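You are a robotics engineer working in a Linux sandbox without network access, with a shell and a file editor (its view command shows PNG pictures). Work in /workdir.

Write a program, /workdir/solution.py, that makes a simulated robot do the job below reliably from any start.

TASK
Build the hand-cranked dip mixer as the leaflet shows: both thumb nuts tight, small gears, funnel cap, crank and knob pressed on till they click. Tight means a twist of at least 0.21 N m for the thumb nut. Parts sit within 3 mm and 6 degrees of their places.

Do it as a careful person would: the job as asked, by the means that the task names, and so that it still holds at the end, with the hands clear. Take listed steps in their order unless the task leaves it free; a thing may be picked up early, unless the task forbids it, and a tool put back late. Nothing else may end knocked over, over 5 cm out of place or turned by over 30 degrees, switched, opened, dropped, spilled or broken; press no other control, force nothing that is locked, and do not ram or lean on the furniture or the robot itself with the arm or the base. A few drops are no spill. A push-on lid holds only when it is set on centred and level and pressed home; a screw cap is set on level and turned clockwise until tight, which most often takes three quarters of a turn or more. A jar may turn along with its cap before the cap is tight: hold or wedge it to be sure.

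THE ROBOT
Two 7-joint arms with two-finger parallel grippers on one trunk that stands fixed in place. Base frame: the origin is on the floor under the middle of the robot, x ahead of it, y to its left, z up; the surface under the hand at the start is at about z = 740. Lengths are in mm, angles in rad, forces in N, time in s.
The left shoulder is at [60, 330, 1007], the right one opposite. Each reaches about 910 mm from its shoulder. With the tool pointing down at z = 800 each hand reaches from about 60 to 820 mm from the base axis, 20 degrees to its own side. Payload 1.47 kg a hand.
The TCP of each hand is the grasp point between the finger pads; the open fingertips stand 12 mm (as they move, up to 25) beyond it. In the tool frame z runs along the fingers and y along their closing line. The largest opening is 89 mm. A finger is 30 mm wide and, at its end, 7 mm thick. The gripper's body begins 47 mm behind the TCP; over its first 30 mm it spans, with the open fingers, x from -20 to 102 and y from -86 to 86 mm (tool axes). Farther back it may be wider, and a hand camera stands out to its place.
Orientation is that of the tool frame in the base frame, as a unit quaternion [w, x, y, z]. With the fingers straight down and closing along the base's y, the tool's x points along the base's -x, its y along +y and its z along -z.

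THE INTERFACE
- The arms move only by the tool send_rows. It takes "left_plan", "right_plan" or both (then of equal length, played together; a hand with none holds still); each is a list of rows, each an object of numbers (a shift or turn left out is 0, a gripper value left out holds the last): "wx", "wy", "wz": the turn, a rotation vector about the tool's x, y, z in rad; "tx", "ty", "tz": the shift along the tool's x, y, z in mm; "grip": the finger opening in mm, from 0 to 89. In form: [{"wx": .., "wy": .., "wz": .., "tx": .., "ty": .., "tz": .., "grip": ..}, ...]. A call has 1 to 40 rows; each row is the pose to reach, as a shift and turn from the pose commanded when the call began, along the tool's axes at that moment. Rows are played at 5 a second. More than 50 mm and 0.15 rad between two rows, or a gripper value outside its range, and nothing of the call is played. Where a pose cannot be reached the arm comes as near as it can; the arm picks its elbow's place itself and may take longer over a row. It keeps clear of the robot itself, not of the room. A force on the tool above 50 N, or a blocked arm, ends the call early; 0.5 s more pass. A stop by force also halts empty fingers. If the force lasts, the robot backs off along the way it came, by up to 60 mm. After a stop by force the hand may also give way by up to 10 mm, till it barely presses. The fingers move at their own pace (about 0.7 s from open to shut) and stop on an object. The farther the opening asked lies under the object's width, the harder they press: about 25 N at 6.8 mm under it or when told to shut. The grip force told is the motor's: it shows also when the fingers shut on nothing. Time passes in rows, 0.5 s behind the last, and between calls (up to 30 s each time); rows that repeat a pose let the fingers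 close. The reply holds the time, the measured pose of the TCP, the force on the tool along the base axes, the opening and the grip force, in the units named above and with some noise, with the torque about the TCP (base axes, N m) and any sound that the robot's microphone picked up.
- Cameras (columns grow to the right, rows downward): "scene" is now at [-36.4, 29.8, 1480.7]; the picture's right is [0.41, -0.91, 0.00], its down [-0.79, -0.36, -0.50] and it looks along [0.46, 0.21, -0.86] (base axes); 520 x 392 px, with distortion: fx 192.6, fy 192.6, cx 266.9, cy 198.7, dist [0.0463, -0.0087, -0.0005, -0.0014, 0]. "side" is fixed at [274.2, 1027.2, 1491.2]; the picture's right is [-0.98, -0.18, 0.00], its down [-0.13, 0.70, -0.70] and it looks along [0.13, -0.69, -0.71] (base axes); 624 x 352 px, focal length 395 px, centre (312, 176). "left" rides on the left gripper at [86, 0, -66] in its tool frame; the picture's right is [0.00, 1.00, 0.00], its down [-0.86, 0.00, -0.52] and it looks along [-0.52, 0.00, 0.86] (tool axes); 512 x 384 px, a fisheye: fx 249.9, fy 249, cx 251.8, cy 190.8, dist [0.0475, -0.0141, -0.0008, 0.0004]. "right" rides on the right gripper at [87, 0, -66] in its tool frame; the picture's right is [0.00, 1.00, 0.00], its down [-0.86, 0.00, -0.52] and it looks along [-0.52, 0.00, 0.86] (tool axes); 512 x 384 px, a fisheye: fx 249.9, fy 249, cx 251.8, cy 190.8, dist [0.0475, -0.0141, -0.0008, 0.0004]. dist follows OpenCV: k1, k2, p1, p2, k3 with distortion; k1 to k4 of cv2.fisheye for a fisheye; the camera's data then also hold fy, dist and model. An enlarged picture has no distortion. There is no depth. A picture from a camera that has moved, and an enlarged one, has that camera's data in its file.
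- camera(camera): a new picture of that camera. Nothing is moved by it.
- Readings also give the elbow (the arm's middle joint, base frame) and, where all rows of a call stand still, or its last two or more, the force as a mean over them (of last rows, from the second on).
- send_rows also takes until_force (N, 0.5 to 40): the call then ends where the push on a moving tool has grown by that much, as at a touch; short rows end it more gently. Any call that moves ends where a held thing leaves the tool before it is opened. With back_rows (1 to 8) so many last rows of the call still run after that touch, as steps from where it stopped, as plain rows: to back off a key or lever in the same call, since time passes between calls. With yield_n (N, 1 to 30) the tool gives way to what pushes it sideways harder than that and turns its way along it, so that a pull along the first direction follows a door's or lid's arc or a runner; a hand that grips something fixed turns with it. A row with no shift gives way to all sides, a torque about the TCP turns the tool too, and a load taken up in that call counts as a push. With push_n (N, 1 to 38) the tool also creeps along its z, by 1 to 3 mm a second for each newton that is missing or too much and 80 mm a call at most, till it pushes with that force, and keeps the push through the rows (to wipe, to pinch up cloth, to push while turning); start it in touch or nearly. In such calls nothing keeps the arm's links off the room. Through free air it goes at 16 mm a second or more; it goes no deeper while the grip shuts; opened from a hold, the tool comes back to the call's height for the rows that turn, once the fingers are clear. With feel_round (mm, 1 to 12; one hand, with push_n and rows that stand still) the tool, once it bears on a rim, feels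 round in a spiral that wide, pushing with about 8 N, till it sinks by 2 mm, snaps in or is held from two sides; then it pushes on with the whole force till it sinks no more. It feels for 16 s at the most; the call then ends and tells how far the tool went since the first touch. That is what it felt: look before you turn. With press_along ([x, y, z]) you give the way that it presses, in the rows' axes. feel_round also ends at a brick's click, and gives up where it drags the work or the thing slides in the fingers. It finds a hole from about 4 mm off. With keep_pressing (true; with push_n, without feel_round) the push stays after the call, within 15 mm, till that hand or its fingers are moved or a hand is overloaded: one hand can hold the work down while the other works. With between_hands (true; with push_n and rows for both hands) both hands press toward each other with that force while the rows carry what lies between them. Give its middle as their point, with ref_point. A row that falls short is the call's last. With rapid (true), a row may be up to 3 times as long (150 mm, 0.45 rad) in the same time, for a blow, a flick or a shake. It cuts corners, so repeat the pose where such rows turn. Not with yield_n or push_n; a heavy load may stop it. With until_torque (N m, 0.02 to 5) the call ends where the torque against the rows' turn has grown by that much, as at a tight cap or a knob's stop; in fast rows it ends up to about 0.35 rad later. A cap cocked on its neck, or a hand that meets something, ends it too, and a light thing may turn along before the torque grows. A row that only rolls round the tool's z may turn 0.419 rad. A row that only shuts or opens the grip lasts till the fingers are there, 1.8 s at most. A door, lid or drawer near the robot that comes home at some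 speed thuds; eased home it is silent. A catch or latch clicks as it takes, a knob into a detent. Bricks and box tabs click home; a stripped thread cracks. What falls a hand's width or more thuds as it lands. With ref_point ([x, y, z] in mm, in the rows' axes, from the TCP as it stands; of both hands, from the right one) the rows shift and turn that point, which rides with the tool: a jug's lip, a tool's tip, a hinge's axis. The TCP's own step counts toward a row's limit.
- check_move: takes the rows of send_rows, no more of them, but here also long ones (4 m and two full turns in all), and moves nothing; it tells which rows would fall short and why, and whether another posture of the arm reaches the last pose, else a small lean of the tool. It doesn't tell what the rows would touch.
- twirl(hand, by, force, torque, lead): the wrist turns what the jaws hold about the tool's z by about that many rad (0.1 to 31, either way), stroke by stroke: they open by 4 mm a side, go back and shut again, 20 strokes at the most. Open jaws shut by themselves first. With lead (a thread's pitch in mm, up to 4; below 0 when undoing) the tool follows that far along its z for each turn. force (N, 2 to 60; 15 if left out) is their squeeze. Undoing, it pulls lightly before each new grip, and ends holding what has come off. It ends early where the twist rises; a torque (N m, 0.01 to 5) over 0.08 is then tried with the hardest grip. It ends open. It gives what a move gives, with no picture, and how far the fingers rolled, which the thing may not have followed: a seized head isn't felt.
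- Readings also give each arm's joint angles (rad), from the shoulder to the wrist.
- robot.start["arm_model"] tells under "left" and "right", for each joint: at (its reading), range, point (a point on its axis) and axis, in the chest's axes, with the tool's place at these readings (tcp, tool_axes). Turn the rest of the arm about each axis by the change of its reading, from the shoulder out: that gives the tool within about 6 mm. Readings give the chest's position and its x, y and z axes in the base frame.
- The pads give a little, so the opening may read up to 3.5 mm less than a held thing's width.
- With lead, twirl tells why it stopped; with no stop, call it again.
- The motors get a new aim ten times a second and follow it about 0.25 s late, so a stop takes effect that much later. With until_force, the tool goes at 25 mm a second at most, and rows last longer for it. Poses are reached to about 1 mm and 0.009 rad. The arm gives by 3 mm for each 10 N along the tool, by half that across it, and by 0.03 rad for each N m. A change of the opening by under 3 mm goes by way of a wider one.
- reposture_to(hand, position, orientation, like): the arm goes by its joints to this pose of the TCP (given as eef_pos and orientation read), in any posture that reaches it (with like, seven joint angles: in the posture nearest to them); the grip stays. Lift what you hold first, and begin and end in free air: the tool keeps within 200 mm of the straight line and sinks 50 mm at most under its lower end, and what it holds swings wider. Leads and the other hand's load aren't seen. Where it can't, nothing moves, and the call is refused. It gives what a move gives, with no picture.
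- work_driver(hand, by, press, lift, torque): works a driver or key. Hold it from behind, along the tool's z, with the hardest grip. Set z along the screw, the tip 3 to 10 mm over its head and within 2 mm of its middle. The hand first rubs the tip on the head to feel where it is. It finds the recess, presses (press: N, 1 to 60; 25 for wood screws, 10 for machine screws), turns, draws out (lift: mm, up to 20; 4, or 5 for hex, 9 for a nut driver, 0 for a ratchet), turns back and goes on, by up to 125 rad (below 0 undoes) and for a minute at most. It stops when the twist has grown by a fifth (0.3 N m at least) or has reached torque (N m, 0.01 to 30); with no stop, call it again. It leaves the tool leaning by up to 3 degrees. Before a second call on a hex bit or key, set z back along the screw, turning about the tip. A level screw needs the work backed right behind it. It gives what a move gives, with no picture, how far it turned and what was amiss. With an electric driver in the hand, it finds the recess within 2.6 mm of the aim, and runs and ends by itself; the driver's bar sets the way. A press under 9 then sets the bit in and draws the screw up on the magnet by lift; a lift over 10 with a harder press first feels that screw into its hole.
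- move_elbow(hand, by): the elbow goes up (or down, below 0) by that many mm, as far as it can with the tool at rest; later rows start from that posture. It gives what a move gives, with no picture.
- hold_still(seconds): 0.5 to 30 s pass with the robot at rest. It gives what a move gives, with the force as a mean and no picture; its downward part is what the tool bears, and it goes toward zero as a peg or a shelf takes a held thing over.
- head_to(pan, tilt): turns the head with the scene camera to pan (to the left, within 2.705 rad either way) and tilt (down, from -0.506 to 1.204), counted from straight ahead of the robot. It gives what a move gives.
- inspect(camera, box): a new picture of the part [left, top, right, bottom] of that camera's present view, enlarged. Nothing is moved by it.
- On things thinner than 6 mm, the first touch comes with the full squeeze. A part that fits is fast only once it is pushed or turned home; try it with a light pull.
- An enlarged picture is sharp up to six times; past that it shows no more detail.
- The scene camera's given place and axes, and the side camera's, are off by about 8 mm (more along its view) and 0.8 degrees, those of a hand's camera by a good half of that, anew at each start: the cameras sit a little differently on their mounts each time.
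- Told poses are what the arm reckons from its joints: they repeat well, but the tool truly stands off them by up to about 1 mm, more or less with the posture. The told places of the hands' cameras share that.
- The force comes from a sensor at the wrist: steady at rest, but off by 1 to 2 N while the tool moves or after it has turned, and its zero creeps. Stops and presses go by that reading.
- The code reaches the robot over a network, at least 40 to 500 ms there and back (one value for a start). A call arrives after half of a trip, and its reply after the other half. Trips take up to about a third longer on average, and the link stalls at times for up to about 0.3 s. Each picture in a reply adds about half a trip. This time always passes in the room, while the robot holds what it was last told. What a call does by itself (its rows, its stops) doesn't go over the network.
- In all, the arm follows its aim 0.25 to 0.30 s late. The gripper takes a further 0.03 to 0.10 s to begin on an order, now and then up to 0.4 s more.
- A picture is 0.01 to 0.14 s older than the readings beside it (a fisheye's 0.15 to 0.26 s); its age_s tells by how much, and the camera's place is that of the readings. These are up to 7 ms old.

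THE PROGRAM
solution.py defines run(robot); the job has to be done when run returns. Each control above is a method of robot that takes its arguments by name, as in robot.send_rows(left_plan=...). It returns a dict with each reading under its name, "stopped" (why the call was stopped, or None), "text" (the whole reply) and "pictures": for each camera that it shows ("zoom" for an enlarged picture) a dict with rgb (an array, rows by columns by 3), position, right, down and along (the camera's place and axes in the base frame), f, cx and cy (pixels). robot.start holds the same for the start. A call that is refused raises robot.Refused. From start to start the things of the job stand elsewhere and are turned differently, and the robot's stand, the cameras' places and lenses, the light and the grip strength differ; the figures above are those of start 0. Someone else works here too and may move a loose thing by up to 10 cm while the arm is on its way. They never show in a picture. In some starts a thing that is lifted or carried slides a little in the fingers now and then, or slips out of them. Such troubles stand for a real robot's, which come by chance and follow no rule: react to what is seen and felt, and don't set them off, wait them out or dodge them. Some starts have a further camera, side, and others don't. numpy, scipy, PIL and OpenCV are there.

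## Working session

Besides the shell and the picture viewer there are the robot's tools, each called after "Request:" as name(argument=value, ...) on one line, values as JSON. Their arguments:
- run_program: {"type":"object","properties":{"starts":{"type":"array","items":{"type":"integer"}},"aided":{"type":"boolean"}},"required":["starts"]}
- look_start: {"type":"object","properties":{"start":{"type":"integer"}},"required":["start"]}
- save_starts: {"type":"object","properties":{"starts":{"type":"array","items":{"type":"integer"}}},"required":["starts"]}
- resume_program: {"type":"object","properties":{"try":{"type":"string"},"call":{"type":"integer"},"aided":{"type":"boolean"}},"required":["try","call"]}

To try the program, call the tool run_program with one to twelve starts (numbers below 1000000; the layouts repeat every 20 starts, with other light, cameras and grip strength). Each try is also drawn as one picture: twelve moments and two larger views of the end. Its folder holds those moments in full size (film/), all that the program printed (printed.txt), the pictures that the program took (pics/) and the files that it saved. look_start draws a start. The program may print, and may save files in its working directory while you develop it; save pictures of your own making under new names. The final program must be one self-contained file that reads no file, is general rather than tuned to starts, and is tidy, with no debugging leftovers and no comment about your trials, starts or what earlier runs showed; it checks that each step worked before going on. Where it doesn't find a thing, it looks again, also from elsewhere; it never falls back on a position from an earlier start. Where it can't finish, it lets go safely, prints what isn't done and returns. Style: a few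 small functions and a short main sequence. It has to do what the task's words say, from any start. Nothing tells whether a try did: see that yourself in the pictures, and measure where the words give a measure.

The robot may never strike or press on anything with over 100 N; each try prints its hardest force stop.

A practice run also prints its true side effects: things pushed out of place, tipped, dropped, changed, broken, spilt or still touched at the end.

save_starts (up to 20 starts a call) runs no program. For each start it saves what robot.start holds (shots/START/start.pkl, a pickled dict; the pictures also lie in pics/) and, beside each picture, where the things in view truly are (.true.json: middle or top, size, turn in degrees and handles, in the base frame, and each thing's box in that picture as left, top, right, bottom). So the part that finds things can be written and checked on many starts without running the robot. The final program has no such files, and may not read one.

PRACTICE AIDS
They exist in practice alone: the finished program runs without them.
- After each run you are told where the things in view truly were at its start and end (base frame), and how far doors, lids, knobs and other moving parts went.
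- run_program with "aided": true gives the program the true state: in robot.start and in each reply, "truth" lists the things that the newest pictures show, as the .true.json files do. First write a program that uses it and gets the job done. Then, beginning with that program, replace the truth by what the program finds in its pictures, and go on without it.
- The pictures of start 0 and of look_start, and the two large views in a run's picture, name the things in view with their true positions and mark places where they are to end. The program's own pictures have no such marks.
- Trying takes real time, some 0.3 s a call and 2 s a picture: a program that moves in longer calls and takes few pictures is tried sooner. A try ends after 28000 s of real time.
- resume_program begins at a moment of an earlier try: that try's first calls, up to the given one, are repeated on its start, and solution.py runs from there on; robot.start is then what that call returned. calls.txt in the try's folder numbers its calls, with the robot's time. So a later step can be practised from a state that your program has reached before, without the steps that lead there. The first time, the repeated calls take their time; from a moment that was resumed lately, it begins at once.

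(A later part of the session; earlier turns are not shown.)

Request:
run_program(starts=[100,102,105,106,108,110,113,115,117,118])

```text
start 100: the program ran to its end; ended at 3111 s after 1737 calls; force stops 0; side effects: none; picture: runs/020_start100/film.png
truly, at the start (base frame, mm): mixer base middle [395.0, 220.0, 813.0], turned -90.0 degrees; bowl ring middle [334.0, 417.0, 747.0], turned -93.0 degrees; dip bowl middle [453.0, 409.0, 775.0], turned -91.0 degrees; gear deck middle [363.0, 595.0, 776.0], turned 40.0 degrees; mixer whisk middle [405.0, 99.0, 754.0], turned -100.0 degrees; mixer whisk middle [619.0, -146.0, 785.0], turned 128.0 degrees; thrust washer middle [385.0, 53.0, 761.0], turned -90.0 degrees; drive gear middle [255.0, -8.0, 778.0], turned 0.0 degrees; spacer sleeve middle [308.0, -176.0, 762.0], turned -56.0 degrees; spacer sleeve middle [199.0, 80.0, 752.0], turned 155.0 degrees; gear cover middle [576.0, 550.0, 765.0], turned 0.0 degrees; feed funnel middle [472.0, -90.0, 811.0], turned -98.0 degrees; small gear middle [527.0, 274.0, 749.0], turned -87.0 degrees; small gear middle [264.0, 253.0, 749.0], turned -44.0 degrees; thumb nut middle [225.0, 167.0, 748.0], turned -16.0 degrees; thumb nut middle [455.0, -196.0, 748.0], turned -62.0 degrees
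truly, at the end (base frame, mm): mixer base middle [395.0, 220.0, 813.0], turned -90.0 degrees; bowl ring middle [395.0, 220.0, 763.0], turned 173.0 degrees; dip bowl middle [395.0, 220.0, 796.0], turned 164.0 degrees; gear deck middle [399.0, 221.0, 858.0], turned -90.0 degrees; mixer whisk middle [384.0, 204.0, 817.0], turned 156.0 degrees; mixer whisk middle [384.0, 239.0, 817.0], turned 171.0 degrees; thrust washer middle [426.0, 221.0, 846.0], turned -89.0 degrees; drive gear middle [426.0, 220.0, 876.0], turned 40.0 degrees; spacer sleeve middle [395.0, 148.0, 855.0], turned -42.0 degrees; spacer sleeve middle [394.0, 292.0, 855.0], turned -145.0 degrees; gear cover middle [399.0, 220.0, 878.0], turned -91.0 degrees; feed funnel middle [358.0, 220.0, 865.0], turned -73.0 degrees; small gear middle [384.0, 204.0, 856.0], turned -166.0 degrees; small gear middle [384.0, 238.0, 856.0], turned -138.0 degrees; thumb nut middle [395.0, 292.0, 880.0], turned 20.0 degrees; thumb nut middle [395.0, 148.0, 880.0], turned -130.0 degrees
The mixer is built.
calls 1737 t 3111.2

start 102: the program ran to its end; ended at 2136 s after 1341 calls; force stops 0; side effects: none; picture: runs/020_start102/film.png
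truly, at the start (base frame, mm): mixer base middle [493.0, 225.0, 813.0], turned 86.0 degrees; bowl ring middle [437.0, 425.0, 747.0], turned -87.0 degrees; dip bowl middle [637.0, 421.0, 775.0], turned -85.0 degrees; gear deck middle [519.0, 604.0, 776.0], turned 93.0 degrees; mixer whisk middle [688.0, 45.0, 785.0], turned -171.0 degrees; mixer whisk middle [602.0, 66.0, 792.0], turned -92.0 degrees; thrust washer middle [535.0, 53.0, 761.0], turned -90.0 degrees; drive gear middle [534.0, -29.0, 778.0], turned -59.0 degrees; spacer sleeve middle [369.0, 153.0, 752.0], turned 137.0 degrees; spacer sleeve middle [696.0, 197.0, 752.0], turned -160.0 degrees; gear cover middle [691.0, 597.0, 765.0], turned -93.0 degrees; feed funnel middle [635.0, -130.0, 811.0], turned -90.0 degrees; small gear middle [371.0, -39.0, 749.0], turned 140.0 degrees; small gear middle [613.0, 153.0, 749.0], turned -81.0 degrees; thumb nut middle [382.0, 307.0, 748.0], turned 26.0 degrees; thumb nut middle [415.0, 47.0, 758.0], turned 125.0 degrees
truly, at the end (base frame, mm): mixer base middle [493.0, 226.0, 813.0], turned 87.0 degrees; bowl ring middle [493.0, 226.0, 763.0], turned -168.0 degrees; dip bowl middle [493.0, 226.0, 796.0], turned -148.0 degrees; gear deck middle [497.0, 225.0, 858.0], turned -93.0 degrees; mixer whisk middle [484.0, 244.0, 817.0], turned -172.0 degrees; mixer whisk middle [482.0, 208.0, 817.0], turned 11.0 degrees; thrust washer middle [523.0, 224.0, 846.0], turned -78.0 degrees; drive gear middle [523.0, 224.0, 876.0], turned -35.0 degrees; spacer sleeve middle [497.0, 298.0, 855.0], turned -74.0 degrees; spacer sleeve middle [488.0, 153.0, 855.0], turned -128.0 degrees; gear cover middle [497.0, 225.0, 878.0], turned -93.0 degrees; feed funnel middle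 [457.0, 227.0, 865.0], turned -49.0 degrees; small gear middle [484.0, 244.0, 856.0], turned 124.0 degrees; small gear middle [483.0, 207.0, 856.0], turned -28.0 degrees; thumb nut middle [489.0, 154.0, 880.0], turned -43.0 degrees; thumb nut middle [497.0, 298.0, 880.0], turned 109.0 degrees
The mixer is built.
calls 1341 t 2136.3

start 105: the program ran to its end; ended at 1333 s after 987 calls; force stops 0; side effects: none; picture: runs/020_start105/film.png
truly, at the start (base frame, mm): mixer base middle [445.0, 170.0, 813.0], turned -90.0 degrees; bowl ring middle [294.0, 112.0, 747.0], turned -21.0 degrees; dip bowl middle [527.0, 344.0, 775.0], turned -92.0 degrees; gear deck middle [341.0, 404.0, 774.0], turned -171.0 degrees; mixer whisk middle [517.0, 40.0, 785.0], turned -85.0 degrees; mixer whisk middle [632.0, -112.0, 785.0], turned 121.0 degrees; thrust washer middle [435.0, 3.0, 761.0], turned -90.0 degrees; drive gear middle [426.0, -237.0, 778.0], turned 11.0 degrees; spacer sleeve middle [603.0, 165.0, 752.0], turned -59.0 degrees; spacer sleeve middle [353.0, 275.0, 752.0], turned 171.0 degrees; gear cover middle [588.0, 525.0, 765.0], turned 49.0 degrees; feed funnel middle [532.0, -183.0, 811.0], turned -89.0 degrees; small gear middle [260.0, -22.0, 749.0], turned -39.0 degrees; small gear middle [609.0, 9.0, 749.0], turned -149.0 degrees; thumb nut middle [434.0, -54.0, 758.0], turned 178.0 degrees; thumb nut middle [425.0, -105.0, 758.0], turned -99.0 degrees
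truly, at the end (base frame, mm): mixer base middle [445.0, 170.0, 813.0], turned -90.0 degrees; bowl ring middle [445.0, 171.0, 763.0], turned -16.0 degrees; dip bowl middle [445.0, 171.0, 796.0], turned 177.0 degrees; gear deck middle [449.0, 169.0, 858.0], turned -90.0 degrees; mixer whisk middle [434.0, 187.0, 817.0], turned -9.0 degrees; mixer whisk middle [434.0, 151.0, 817.0], turned -164.0 degrees; thrust washer middle [435.0, 3.0, 761.0], turned -90.0 degrees; drive gear middle [426.0, -237.0, 778.0], turned 11.0 degrees; spacer sleeve middle [603.0, 165.0, 752.0], turned -59.0 degrees; spacer sleeve middle [353.0, 275.0, 752.0], turned 171.0 degrees; gear cover middle [588.0, 525.0, 765.0], turned 48.0 degrees; feed funnel middle [532.0, -183.0, 811.0], turned -89.0 degrees; small gear middle [162.0, 29.0, 55.0], turned -111.0 degrees; small gear middle [434.0, 187.0, 856.0], turned -134.0 degrees; thumb nut middle [434.0, -54.0, 758.0], turned 178.0 degrees; thumb nut middle [425.0, -105.0, 758.0], turned -99.0 degrees
Not built in: small_gear, washer, drive_gear, sleeve, sleeve, cover, nut, nut, funnel, cap, crank, knob
calls 987 t 1332.5

start 106: the program ran to its end; ended at 2211 s after 1398 calls; force stops 0; side effects: none; picture: runs/020_start106/film.png
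truly, at the start (base frame, mm): mixer base middle [532.0, 66.0, 813.0], turned -91.0 degrees; bowl ring middle [415.0, 230.0, 747.0], turned -89.0 degrees; dip bowl middle [532.0, 242.0, 775.0], turned -92.0 degrees; gear deck middle [483.0, 410.0, 775.0], turned -167.0 degrees; mixer whisk middle [632.0, -176.0, 785.0], turned 37.0 degrees; mixer whisk middle [403.0, 5.0, 785.0], turned -63.0 degrees; thrust washer middle [486.0, -119.0, 761.0], turned -99.0 degrees; drive gear middle [624.0, -368.0, 768.0], turned -115.0 degrees; spacer sleeve middle [319.0, 74.0, 752.0], turned 12.0 degrees; spacer sleeve middle [418.0, -313.0, 762.0], turned -54.0 degrees; gear cover middle [725.0, 434.0, 765.0], turned -5.0 degrees; feed funnel middle [581.0, -268.0, 811.0], turned -91.0 degrees; small gear middle [350.0, 143.0, 749.0], turned 130.0 degrees; small gear middle [339.0, -24.0, 749.0], turned 152.0 degrees; thumb nut middle [397.0, -169.0, 758.0], turned 98.0 degrees; thumb nut middle [399.0, -99.0, 758.0], turned 109.0 degrees
truly, at the end (base frame, mm): mixer base middle [532.0, 65.0, 813.0], turned -91.0 degrees; bowl ring middle [532.0, 65.0, 763.0], turned -143.0 degrees; dip bowl middle [534.0, 65.0, 796.0], turned -154.0 degrees; gear deck middle [536.0, 65.0, 858.0], turned -91.0 degrees; mixer whisk middle [522.0, 82.0, 817.0], turned 78.0 degrees; mixer whisk middle [522.0, 47.0, 817.0], turned -21.0 degrees; thrust washer middle [562.0, 64.0, 845.0], turned -111.0 degrees; drive gear middle [563.0, 64.0, 876.0], turned -52.0 degrees; spacer sleeve middle [533.0, 138.0, 855.0], turned 43.0 degrees; spacer sleeve middle [531.0, -7.0, 855.0], turned -21.0 degrees; gear cover middle [535.0, 65.0, 878.0], turned -91.0 degrees; feed funnel middle [495.0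, 66.0, 865.0], turned -79.0 degrees; small gear middle [522.0, 47.0, 856.0], turned 141.0 degrees; small gear middle [521.0, 82.0, 856.0], turned 149.0 degrees; thumb nut middle [533.0, 137.0, 880.0], turned 110.0 degrees; thumb nut middle [531.0, -7.0, 880.0], turned 48.0 degrees
Not built in: knob
calls 1398 t 2210.6

start 108: the program ran to its end; ended at 1814 s after 1442 calls; force stops 0; side effects: none; picture: runs/020_start108/film.png
truly, at the start (base frame, mm): mixer base middle [524.0, 216.0, 813.0], turned -92.0 degrees; bowl ring middle [362.0, 385.0, 747.0], turned -74.0 degrees; dip bowl middle [507.0, 388.0, 775.0], turned -96.0 degrees; gear deck middle [362.0, 490.0, 776.0], turned 99.0 degrees; mixer whisk middle [339.0, 267.0, 785.0], turned 81.0 degrees; mixer whisk middle [597.0, 64.0, 785.0], turned 125.0 degrees; thrust washer middle [435.0, 53.0, 761.0], turned -90.0 degrees; drive gear middle [317.0, -220.0, 773.0], turned -67.0 degrees; spacer sleeve middle [378.0, 177.0, 752.0], turned -39.0 degrees; spacer sleeve middle [713.0, -158.0, 752.0], turned 108.0 degrees; gear cover middle [593.0, 559.0, 765.0], turned 27.0 degrees; feed funnel middle [523.0, -117.0, 811.0], turned -92.0 degrees; small gear middle [398.0, -156.0, 759.0], turned -100.0 degrees; small gear middle [308.0, 115.0, 749.0], turned 177.0 degrees; thumb nut middle [550.0, -195.0, 748.0], turned 85.0 degrees; thumb nut middle [403.0, 268.0, 748.0], turned 155.0 degrees
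truly, at the end (base frame, mm): mixer base middle [536.0, 212.0, 813.0], turned -83.0 degrees; bowl ring middle [536.0, 213.0, 763.0], turned -159.0 degrees; dip bowl middle [536.0, 214.0, 796.0], turned 168.0 degrees; gear deck middle [502.0, 201.0, 855.0], turned -51.0 degrees; mixer whisk middle [339.0, 267.0, 785.0], turned 81.0 degrees; mixer whisk middle [597.0, 64.0, 785.0], turned 125.0 degrees; thrust washer middle [435.0, 53.0, 761.0], turned -90.0 degrees; drive gear middle [317.0, -220.0, 773.0], turned -67.0 degrees; spacer sleeve middle [378.0, 177.0, 752.0], turned -39.0 degrees; spacer sleeve middle [713.0, -158.0, 752.0], turned 108.0 degrees; gear cover middle [593.0, 559.0, 765.0], turned 27.0 degrees; feed funnel middle [523.0, -117.0, 811.0], turned -92.0 degrees; small gear middle [398.0, -156.0, 759.0], turned -100.0 degrees; small gear middle [308.0, 115.0, 749.0], turned 177.0 degrees; thumb nut middle [550.0, -195.0, 748.0], turned 85.0 degrees; thumb nut middle [403.0, 268.0, 748.0], turned 155.0 degrees
Not built in: deck, whisk, whisk, small_gear, small_gear, washer, drive_gear, sleeve, sleeve, cover, nut, nut, funnel, cap, crank, knob
calls 1442 t 1813.8

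start 110: the program ran to its end; ended at 2163 s after 1619 calls; force stops 0; side effects: none; picture: runs/020_start110/film.png
truly, at the start (base frame, mm): mixer base middle [395.0, 20.0, 813.0], turned -90.0 degrees; bowl ring middle [294.0, 191.0, 747.0], turned -110.0 degrees; dip bowl middle [470.0, 192.0, 775.0], turned -90.0 degrees; gear deck middle [330.0, 269.0, 776.0], turned 100.0 degrees; mixer whisk middle [497.0, 38.0, 785.0], turned -179.0 degrees; mixer whisk middle [485.0, -255.0, 792.0], turned -90.0 degrees; thrust washer middle [384.0, -144.0, 761.0], turned -89.0 degrees; drive gear middle [391.0, -327.0, 778.0], turned -177.0 degrees; spacer sleeve middle [290.0, -11.0, 752.0], turned -166.0 degrees; spacer sleeve middle [267.0, 46.0, 752.0], turned 5.0 degrees; gear cover middle [515.0, 353.0, 765.0], turned -85.0 degrees; feed funnel middle [485.0, -330.0, 811.0], turned -90.0 degrees; small gear middle [313.0, -204.0, 759.0], turned -18.0 degrees; small gear middle [234.0, -54.0, 749.0], turned -147.0 degrees; thumb nut middle [204.0, -385.0, 748.0], turned 96.0 degrees; thumb nut middle [577.0, -342.0, 748.0], turned -7.0 degrees
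truly, at the end (base frame, mm): mixer base middle [395.0, 20.0, 813.0], turned -90.0 degrees; bowl ring middle [395.0, 20.0, 763.0], turned -86.0 degrees; dip bowl middle [396.0, 20.0, 796.0], turned -75.0 degrees; gear deck middle [399.0, 21.0, 858.0], turned -90.0 degrees; mixer whisk middle [385.0, 39.0, 817.0], turned 136.0 degrees; mixer whisk middle [525.0, -268.0, 757.0], turned 73.0 degrees; thrust washer middle [384.0, -144.0, 761.0], turned -89.0 degrees; drive gear middle [391.0, -327.0, 778.0], turned -177.0 degrees; spacer sleeve middle [290.0, -11.0, 752.0], turned -166.0 degrees; spacer sleeve middle [267.0, 46.0, 752.0], turned 5.0 degrees; gear cover middle [515.0, 353.0, 765.0], turned -85.0 degrees; feed funnel middle [485.0, -330.0, 811.0], turned -90.0 degrees; small gear middle [313.0, -204.0, 759.0], turned -18.0 degrees; small gear middle [234.0, -54.0, 749.0], turned -147.0 degrees; thumb nut middle [204.0, -385.0, 748.0], turned 96.0 degrees; thumb nut middle [577.0, -342.0, 748.0], turned -7.0 degrees
Not built in: whisk, small_gear, small_gear, washer, drive_gear, sleeve, sleeve, cover, nut, nut, funnel, cap, crank, knob
calls 1619 t 2163.1

start 113: the program ran to its end; ended at 842 s after 626 calls; force stops 0; side effects: none; picture: runs/020_start113/film.png
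truly, at the start (base frame, mm): mixer base middle [431.0, 127.0, 813.0], turned -94.0 degrees; bowl ring middle [311.0, 303.0, 747.0], turned 77.0 degrees; dip bowl middle [506.0, 308.0, 775.0], turned -91.0 degrees; gear deck middle [313.0, 473.0, 776.0], turned -90.0 degrees; mixer whisk middle [596.0, 162.0, 785.0], turned 44.0 degrees; mixer whisk middle [597.0, -24.0, 785.0], turned 19.0 degrees; thrust washer middle [435.0, -47.0, 761.0], turned -90.0 degrees; drive gear middle [349.0, -314.0, 774.0], turned -78.0 degrees; spacer sleeve middle [320.0, 10.0, 752.0], turned 176.0 degrees; spacer sleeve middle [363.0, -176.0, 762.0], turned 77.0 degrees; gear cover middle [463.0, 474.0, 765.0], turned -90.0 degrees; feed funnel middle [558.0, -251.0, 811.0], turned -88.0 degrees; small gear middle [558.0, 98.0, 749.0], turned 153.0 degrees; small gear middle [376.0, -45.0, 759.0], turned 68.0 degrees; thumb nut middle [478.0, -348.0, 748.0], turned 158.0 degrees; thumb nut middle [266.0, -197.0, 748.0], turned 103.0 degrees
truly, at the end (base frame, mm): mixer base middle [431.0, 127.0, 813.0], turned -94.0 degrees; bowl ring middle [430.0, 126.0, 763.0], turned 83.0 degrees; dip bowl middle [430.0, 125.0, 796.0], turned -171.0 degrees; gear deck middle [434.0, 125.0, 858.0], turned -94.0 degrees; mixer whisk middle [420.0, 109.0, 817.0], turned -35.0 degrees; mixer whisk middle [422.0, 143.0, 817.0], turned 44.0 degrees; thrust washer middle [460.0, 53.0, 758.0], turned -138.0 degrees; drive gear middle [349.0, -314.0, 774.0], turned -78.0 degrees; spacer sleeve middle [320.0, 10.0, 752.0], turned 176.0 degrees; spacer sleeve middle [363.0, -176.0, 762.0], turned 77.0 degrees; gear cover middle [463.0, 474.0, 765.0], turned -90.0 degrees; feed funnel middle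 [558.0, -251.0, 811.0], turned -88.0 degrees; small gear middle [421.0, 143.0, 856.0], turned -166.0 degrees; small gear middle [420.0, 109.0, 856.0], turned 139.0 degrees; thumb nut middle [478.0, -348.0, 748.0], turned 158.0 degrees; thumb nut middle [266.0, -197.0, 748.0], turned 103.0 degrees
Not built in: washer, drive_gear, sleeve, sleeve, cover, nut, nut, funnel, cap, crank, knob
calls 626 t 842.0

start 115: the program ran to its end; ended at 2245 s after 1390 calls; force stops 0; side effects: none; picture: runs/020_start115/film.png
truly, at the start (base frame, mm): mixer base middle [445.0, 170.0, 813.0], turned -90.0 degrees; bowl ring middle [264.0, 364.0, 747.0], turned 110.0 degrees; dip bowl middle [501.0, 356.0, 775.0], turned -96.0 degrees; gear deck middle [419.0, 535.0, 776.0], turned -28.0 degrees; mixer whisk middle [555.0, 239.0, 785.0], turned -81.0 degrees; mixer whisk middle [645.0, -100.0, 785.0], turned -138.0 degrees; thrust washer middle [435.0, 3.0, 761.0], turned -90.0 degrees; drive gear middle [418.0, -197.0, 778.0], turned -90.0 degrees; spacer sleeve middle [259.0, -185.0, 752.0], turned -94.0 degrees; spacer sleeve middle [447.0, 50.0, 752.0], turned 69.0 degrees; gear cover middle [597.0, 528.0, 765.0], turned -88.0 degrees; feed funnel middle [540.0, -174.0, 811.0], turned -88.0 degrees; small gear middle [339.0, 128.0, 749.0], turned -36.0 degrees; small gear middle [380.0, -30.0, 759.0], turned 77.0 degrees; thumb nut middle [324.0, 194.0, 748.0], turned -131.0 degrees; thumb nut middle [244.0, -244.0, 748.0], turned -46.0 degrees
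truly, at the end (base frame, mm): mixer base middle [443.0, 169.0, 813.0], turned -91.0 degrees; bowl ring middle [443.0, 169.0, 763.0], turned 27.0 degrees; dip bowl middle [442.0, 169.0, 796.0], turned 170.0 degrees; gear deck middle [446.0, 170.0, 858.0], turned -91.0 degrees; mixer whisk middle [432.0, 153.0, 817.0], turned 24.0 degrees; mixer whisk middle [433.0, 187.0, 817.0], turned -98.0 degrees; thrust washer middle [473.0, 170.0, 845.0], turned -103.0 degrees; drive gear middle [473.0, 170.0, 876.0], turned -33.0 degrees; spacer sleeve middle [444.0, 241.0, 855.0], turned -22.0 degrees; spacer sleeve middle [318.0, 320.0, 752.0], turned -129.0 degrees; gear cover middle [597.0, 528.0, 765.0], turned -88.0 degrees; feed funnel middle [540.0, -174.0, 811.0], turned -88.0 degrees; small gear middle [432.0, 152.0, 856.0], turned -161.0 degrees; small gear middle [433.0, 187.0, 856.0], turned 101.0 degrees; thumb nut middle [324.0, 194.0, 748.0], turned -131.0 degrees; thumb nut middle [244.0, -244.0, 748.0], turned -46.0 degrees
Not built in: sleeve, cover, nut, nut, funnel, cap, crank, knob
calls 1390 t 2244.8

start 117: the program ran to its end; ended at 4160 s after 1770 calls; force stops 0; side effects: none; picture: runs/020_start117/film.png
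truly, at the start (base frame, mm): mixer base middle [495.0, 170.0, 813.0], turned -90.0 degrees; bowl ring middle [420.0, 337.0, 747.0], turned 15.0 degrees; dip bowl middle [594.0, 375.0, 775.0], turned -10.0 degrees; gear deck middle [416.0, 492.0, 776.0], turned 77.0 degrees; mixer whisk middle [646.0, 103.0, 785.0], turned -114.0 degrees; mixer whisk middle [744.0, -193.0, 785.0], turned -71.0 degrees; thrust washer middle [485.0, 3.0, 761.0], turned -90.0 degrees; drive gear middle [577.0, -276.0, 768.0], turned 175.0 degrees; spacer sleeve middle [392.0, 162.0, 752.0], turned -142.0 degrees; spacer sleeve middle [387.0, 225.0, 752.0], turned -62.0 degrees; gear cover middle [599.0, 562.0, 765.0], turned 98.0 degrees; feed funnel middle [580.0, -186.0, 811.0], turned -91.0 degrees; small gear middle [312.0, -159.0, 749.0], turned 47.0 degrees; small gear middle [303.0, -28.0, 749.0], turned -147.0 degrees; thumb nut middle [308.0, -216.0, 748.0], turned -143.0 degrees; thumb nut middle [502.0, -64.0, 758.0], turned 146.0 degrees
truly, at the end (base frame, mm): mixer base middle [495.0, 170.0, 813.0], turned -90.0 degrees; bowl ring middle [495.0, 171.0, 763.0], turned -62.0 degrees; dip bowl middle [496.0, 171.0, 796.0], turned 11.0 degrees; gear deck middle [499.0, 170.0, 858.0], turned -90.0 degrees; mixer whisk middle [485.0, 187.0, 817.0], turned -92.0 degrees; mixer whisk middle [485.0, 152.0, 817.0], turned -40.0 degrees; thrust washer middle [526.0, 171.0, 845.0], turned -148.0 degrees; drive gear middle [526.0, 170.0, 876.0], turned -38.0 degrees; spacer sleeve middle [495.0, 98.0, 855.0], turned 80.0 degrees; spacer sleeve middle [495.0, 242.0, 855.0], turned 101.0 degrees; gear cover middle [500.0, 170.0, 878.0], turned -90.0 degrees; feed funnel middle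 [580.0, -186.0, 811.0], turned -91.0 degrees; small gear middle [485.0, 188.0, 856.0], turned 23.0 degrees; small gear middle [484.0, 152.0, 856.0], turned -132.0 degrees; thumb nut middle [495.0, 98.0, 880.0], turned -98.0 degrees; thumb nut middle [495.0, 242.0, 880.0], turned 140.0 degrees
Not built in: nut, funnel, cap, crank, knob
calls 1770 t 4160.4

start 118: the program ran to its end; ended at 2591 s after 1510 calls; force stops 0; side effects: none; picture: runs/020_start118/film.png
truly, at the start (base frame, mm): mixer base middle [578.0, 204.0, 813.0], turned 13.0 degrees; bowl ring middle [497.0, 439.0, 747.0], turned -91.0 degrees; dip bowl middle [647.0, 390.0, 775.0], turned -80.0 degrees; gear deck middle [435.0, 447.0, 775.0], turned 88.0 degrees; mixer whisk middle [558.0, 11.0, 760.0], turned -111.0 degrees; mixer whisk middle [629.0, 74.0, 785.0], turned -8.0 degrees; thrust washer middle [535.0, 53.0, 761.0], turned -90.0 degrees; drive gear middle [470.0, -123.0, 778.0], turned 161.0 degrees; spacer sleeve middle [372.0, -35.0, 752.0], turned 121.0 degrees; spacer sleeve middle [366.0, 225.0, 752.0], turned 66.0 degrees; gear cover middle [709.0, 567.0, 763.0], turned -5.0 degrees; feed funnel middle [626.0, -155.0, 811.0], turned -95.0 degrees; small gear middle [372.0, 46.0, 749.0], turned -41.0 degrees; small gear middle [343.0, -192.0, 749.0], turned 86.0 degrees; thumb nut middle [407.0, -261.0, 748.0], turned 38.0 degrees; thumb nut middle [539.0, -32.0, 758.0], turned 94.0 degrees
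truly, at the end (base frame, mm): mixer base middle [577.0, 204.0, 813.0], turned 13.0 degrees; bowl ring middle [578.0, 204.0, 763.0], turned -101.0 degrees; dip bowl middle [579.0, 204.0, 796.0], turned -97.0 degrees; gear deck middle [577.0, 200.0, 858.0], turned -167.0 degrees; mixer whisk middle [557.0, 210.0, 817.0], turned 94.0 degrees; mixer whisk middle [591.0, 218.0, 817.0], turned -17.0 degrees; thrust washer middle [583.0, 174.0, 845.0], turned -133.0 degrees; drive gear middle [583.0, 174.0, 876.0], turned -169.0 degrees; spacer sleeve middle [647.0, 220.0, 855.0], turned 105.0 degrees; spacer sleeve middle [508.0, 188.0, 855.0], turned 78.0 degrees; gear cover middle [578.0, 200.0, 878.0], turned -167.0 degrees; feed funnel middle [568.0, 240.0, 865.0], turned -127.0 degrees; small gear middle [557.0, 210.0, 856.0], turned -26.0 degrees; small gear middle [590.0, 218.0, 856.0], turned 123.0 degrees; thumb nut middle [648.0, 220.0, 880.0], turned 65.0 degrees; thumb nut middle [507.0, 188.0, 880.0], turned 62.0 degrees
Not built in: cap, crank, knob
calls 1510 t 2590.7
```

```bash
cd /workdir; for r in runs/020*; do echo "== $r"; grep "TROUBLE\|DROPTEST\|Error" $r/log.txt | sed -E 's/ t[0-9]+\]/]/; s/TROUBLE //; s/the //g; s/has slipped out of fingers/SLIP/; s/ +/ /g' | cut -c1-75 | awk '{k=$0; sub(/^\[[0-9]+\] /,"",k); if(k==p){n++}else{if(p!="")printf "%s%s; ",l,(n>1?" x"n:""); l=$0;n=1;p=k}} END{printf "%s x%d\n",l,n}'; done
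```

```text
== runs/020_start100
[375] DROPTEST deck [362.86 595.1 794.91]; [377] deck SLIP; [436] deck does not sit as it should; [641] DROPTEST small_gear [527.76 273.48 769.69]; [643] small_gear SLIP; [975] small_gear cannot be taken in a way that suits; [1159] DROPTEST drive_gear [255.1 -8.14 797.5 ]; [1161] drive_gear SLIP; [1366] nut is no longer where it was; [1483] funnel is no longer where it was x1
== runs/020_start102
[242] DROPTEST deck [518.53 603.16 795.12]; [244] deck SLIP; [317] DROPTEST whisk [602.09 65.83 872.92]; [319] whisk SLIP; [396] DROPTEST whisk [596.18 80.54 806.67]; [398] whisk SLIP; [475] DROPTEST small_gear [612.68 154.1 770.27]; [477] small_gear SLIP; [728] DROPTEST sleeve [696.08 196.72 772.47]; [730] sleeve SLIP; [850] DROPTEST nut [381.18 307.36 813.41]; [852] nut SLIP; [931] no clear way; [1058] funnel does not sit as it should; [1214] DROPTEST knob [ 511.33 -227.17 778.06]; [1216] knob SLIP x1
== runs/020_start105
[161] DROPTEST ring [294.65 110.39 767.56]; [163] ring SLIP; [422] DROPTEST small_gear [259.02 -21.83 768.04]; [424] small_gear SLIP; [512] DROPTEST small_gear [276.69 30.36 773.54]; [514] small_gear SLIP; [558] refused: it found no way there; nothing moved; [582] small_gear is not where it was x5; [809] small_gear cannot be taken; [929] refused: it found no way there; nothing moved; [966] small_gear is not where it was x1
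== runs/020_start106
[263] bowl does not go home; [626] drive_gear SLIP; [707] DROPTEST sleeve [ 420.02 -312.78 781.78]; [709] sleeve SLIP; [832] DROPTEST cover [724.92 434.53 784.42]; [834] cover SLIP; [1147] DROPTEST crank [359.54 66.73 774.84]; [1149] crank SLIP; [1228] DROPTEST knob [ 714.84 -266.32 776.63]; [1230] knob SLIP; [1258] knob is not where it was; [1276] knob cannot be taken x8
== runs/020_start108
[218] DROPTEST ring [361.3 386.65 777.76]; [220] ring SLIP; [292] bowl is no longer where it was; [389] deck SLIP; [505] no deck is in sight x9
== runs/020_start110
[225] DROPTEST ring [294.97 191.9 766.36]; [227] ring SLIP; [403] DROPTEST whisk [ 486.85 -254.31 872.65]; [405] whisk SLIP; [576] whisk is not where it was; [690] no whisk is in sight x9
== runs/020_start113
[461] washer SLIP; [486] washer cannot be taken x9
== runs/020_start115
[159] DROPTEST ring [266.1 364.31 766.48]; [161] ring SLIP; [239] DROPTEST bowl [501.68 357.22 794.11]; [241] bowl SLIP; [319] DROPTEST deck [421.09 535.21 794.85]; [321] deck SLIP; [490] DROPTEST small_gear [339.47 127.09 769.74]; [492] small_gear SLIP; [748] DROPTEST sleeve [446.83 49.83 774. ]; [750] sleeve SLIP; [822] sleeve does not sit as it should x8; [1346] sleeve does not go home x1
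== runs/020_start117
[204] DROPTEST bowl [595.18 374.2 794.44]; [206] bowl SLIP; [308] deck does not sit as it should x3; [683] DROPTEST washer [484.92 3.94 785.98]; [685] washer SLIP; [721] washer cannot be taken x7; [900] DROPTEST drive_gear [ 578.12 -277.26 787.06]; [902] drive_gear SLIP; [1113] DROPTEST nut [ 308.3 -214.94 768.02]; [1115] nut SLIP; [1202] DROPTEST nut [ 316.06 -206.04 768.35]; [1204] nut SLIP; [1264] nut does not sit as it should x9
== runs/020_start118
[447] DROPTEST small_gear [372.33 46.5 769.92]; [449] small_gear SLIP; [577] small_gear does not go home x2; [844] DROPTEST drive_gear [ 470.02 -122.9 797.23]; [846] drive_gear SLIP; [1019] DROPTEST cover [708.29 566.3 783.21]; [1021] cover SLIP; [1213] cap is not where it was; [1243] cap is no longer where it was x4; [1365] cap is not where it was x2; [1428] cap is no longer where it was x3
```

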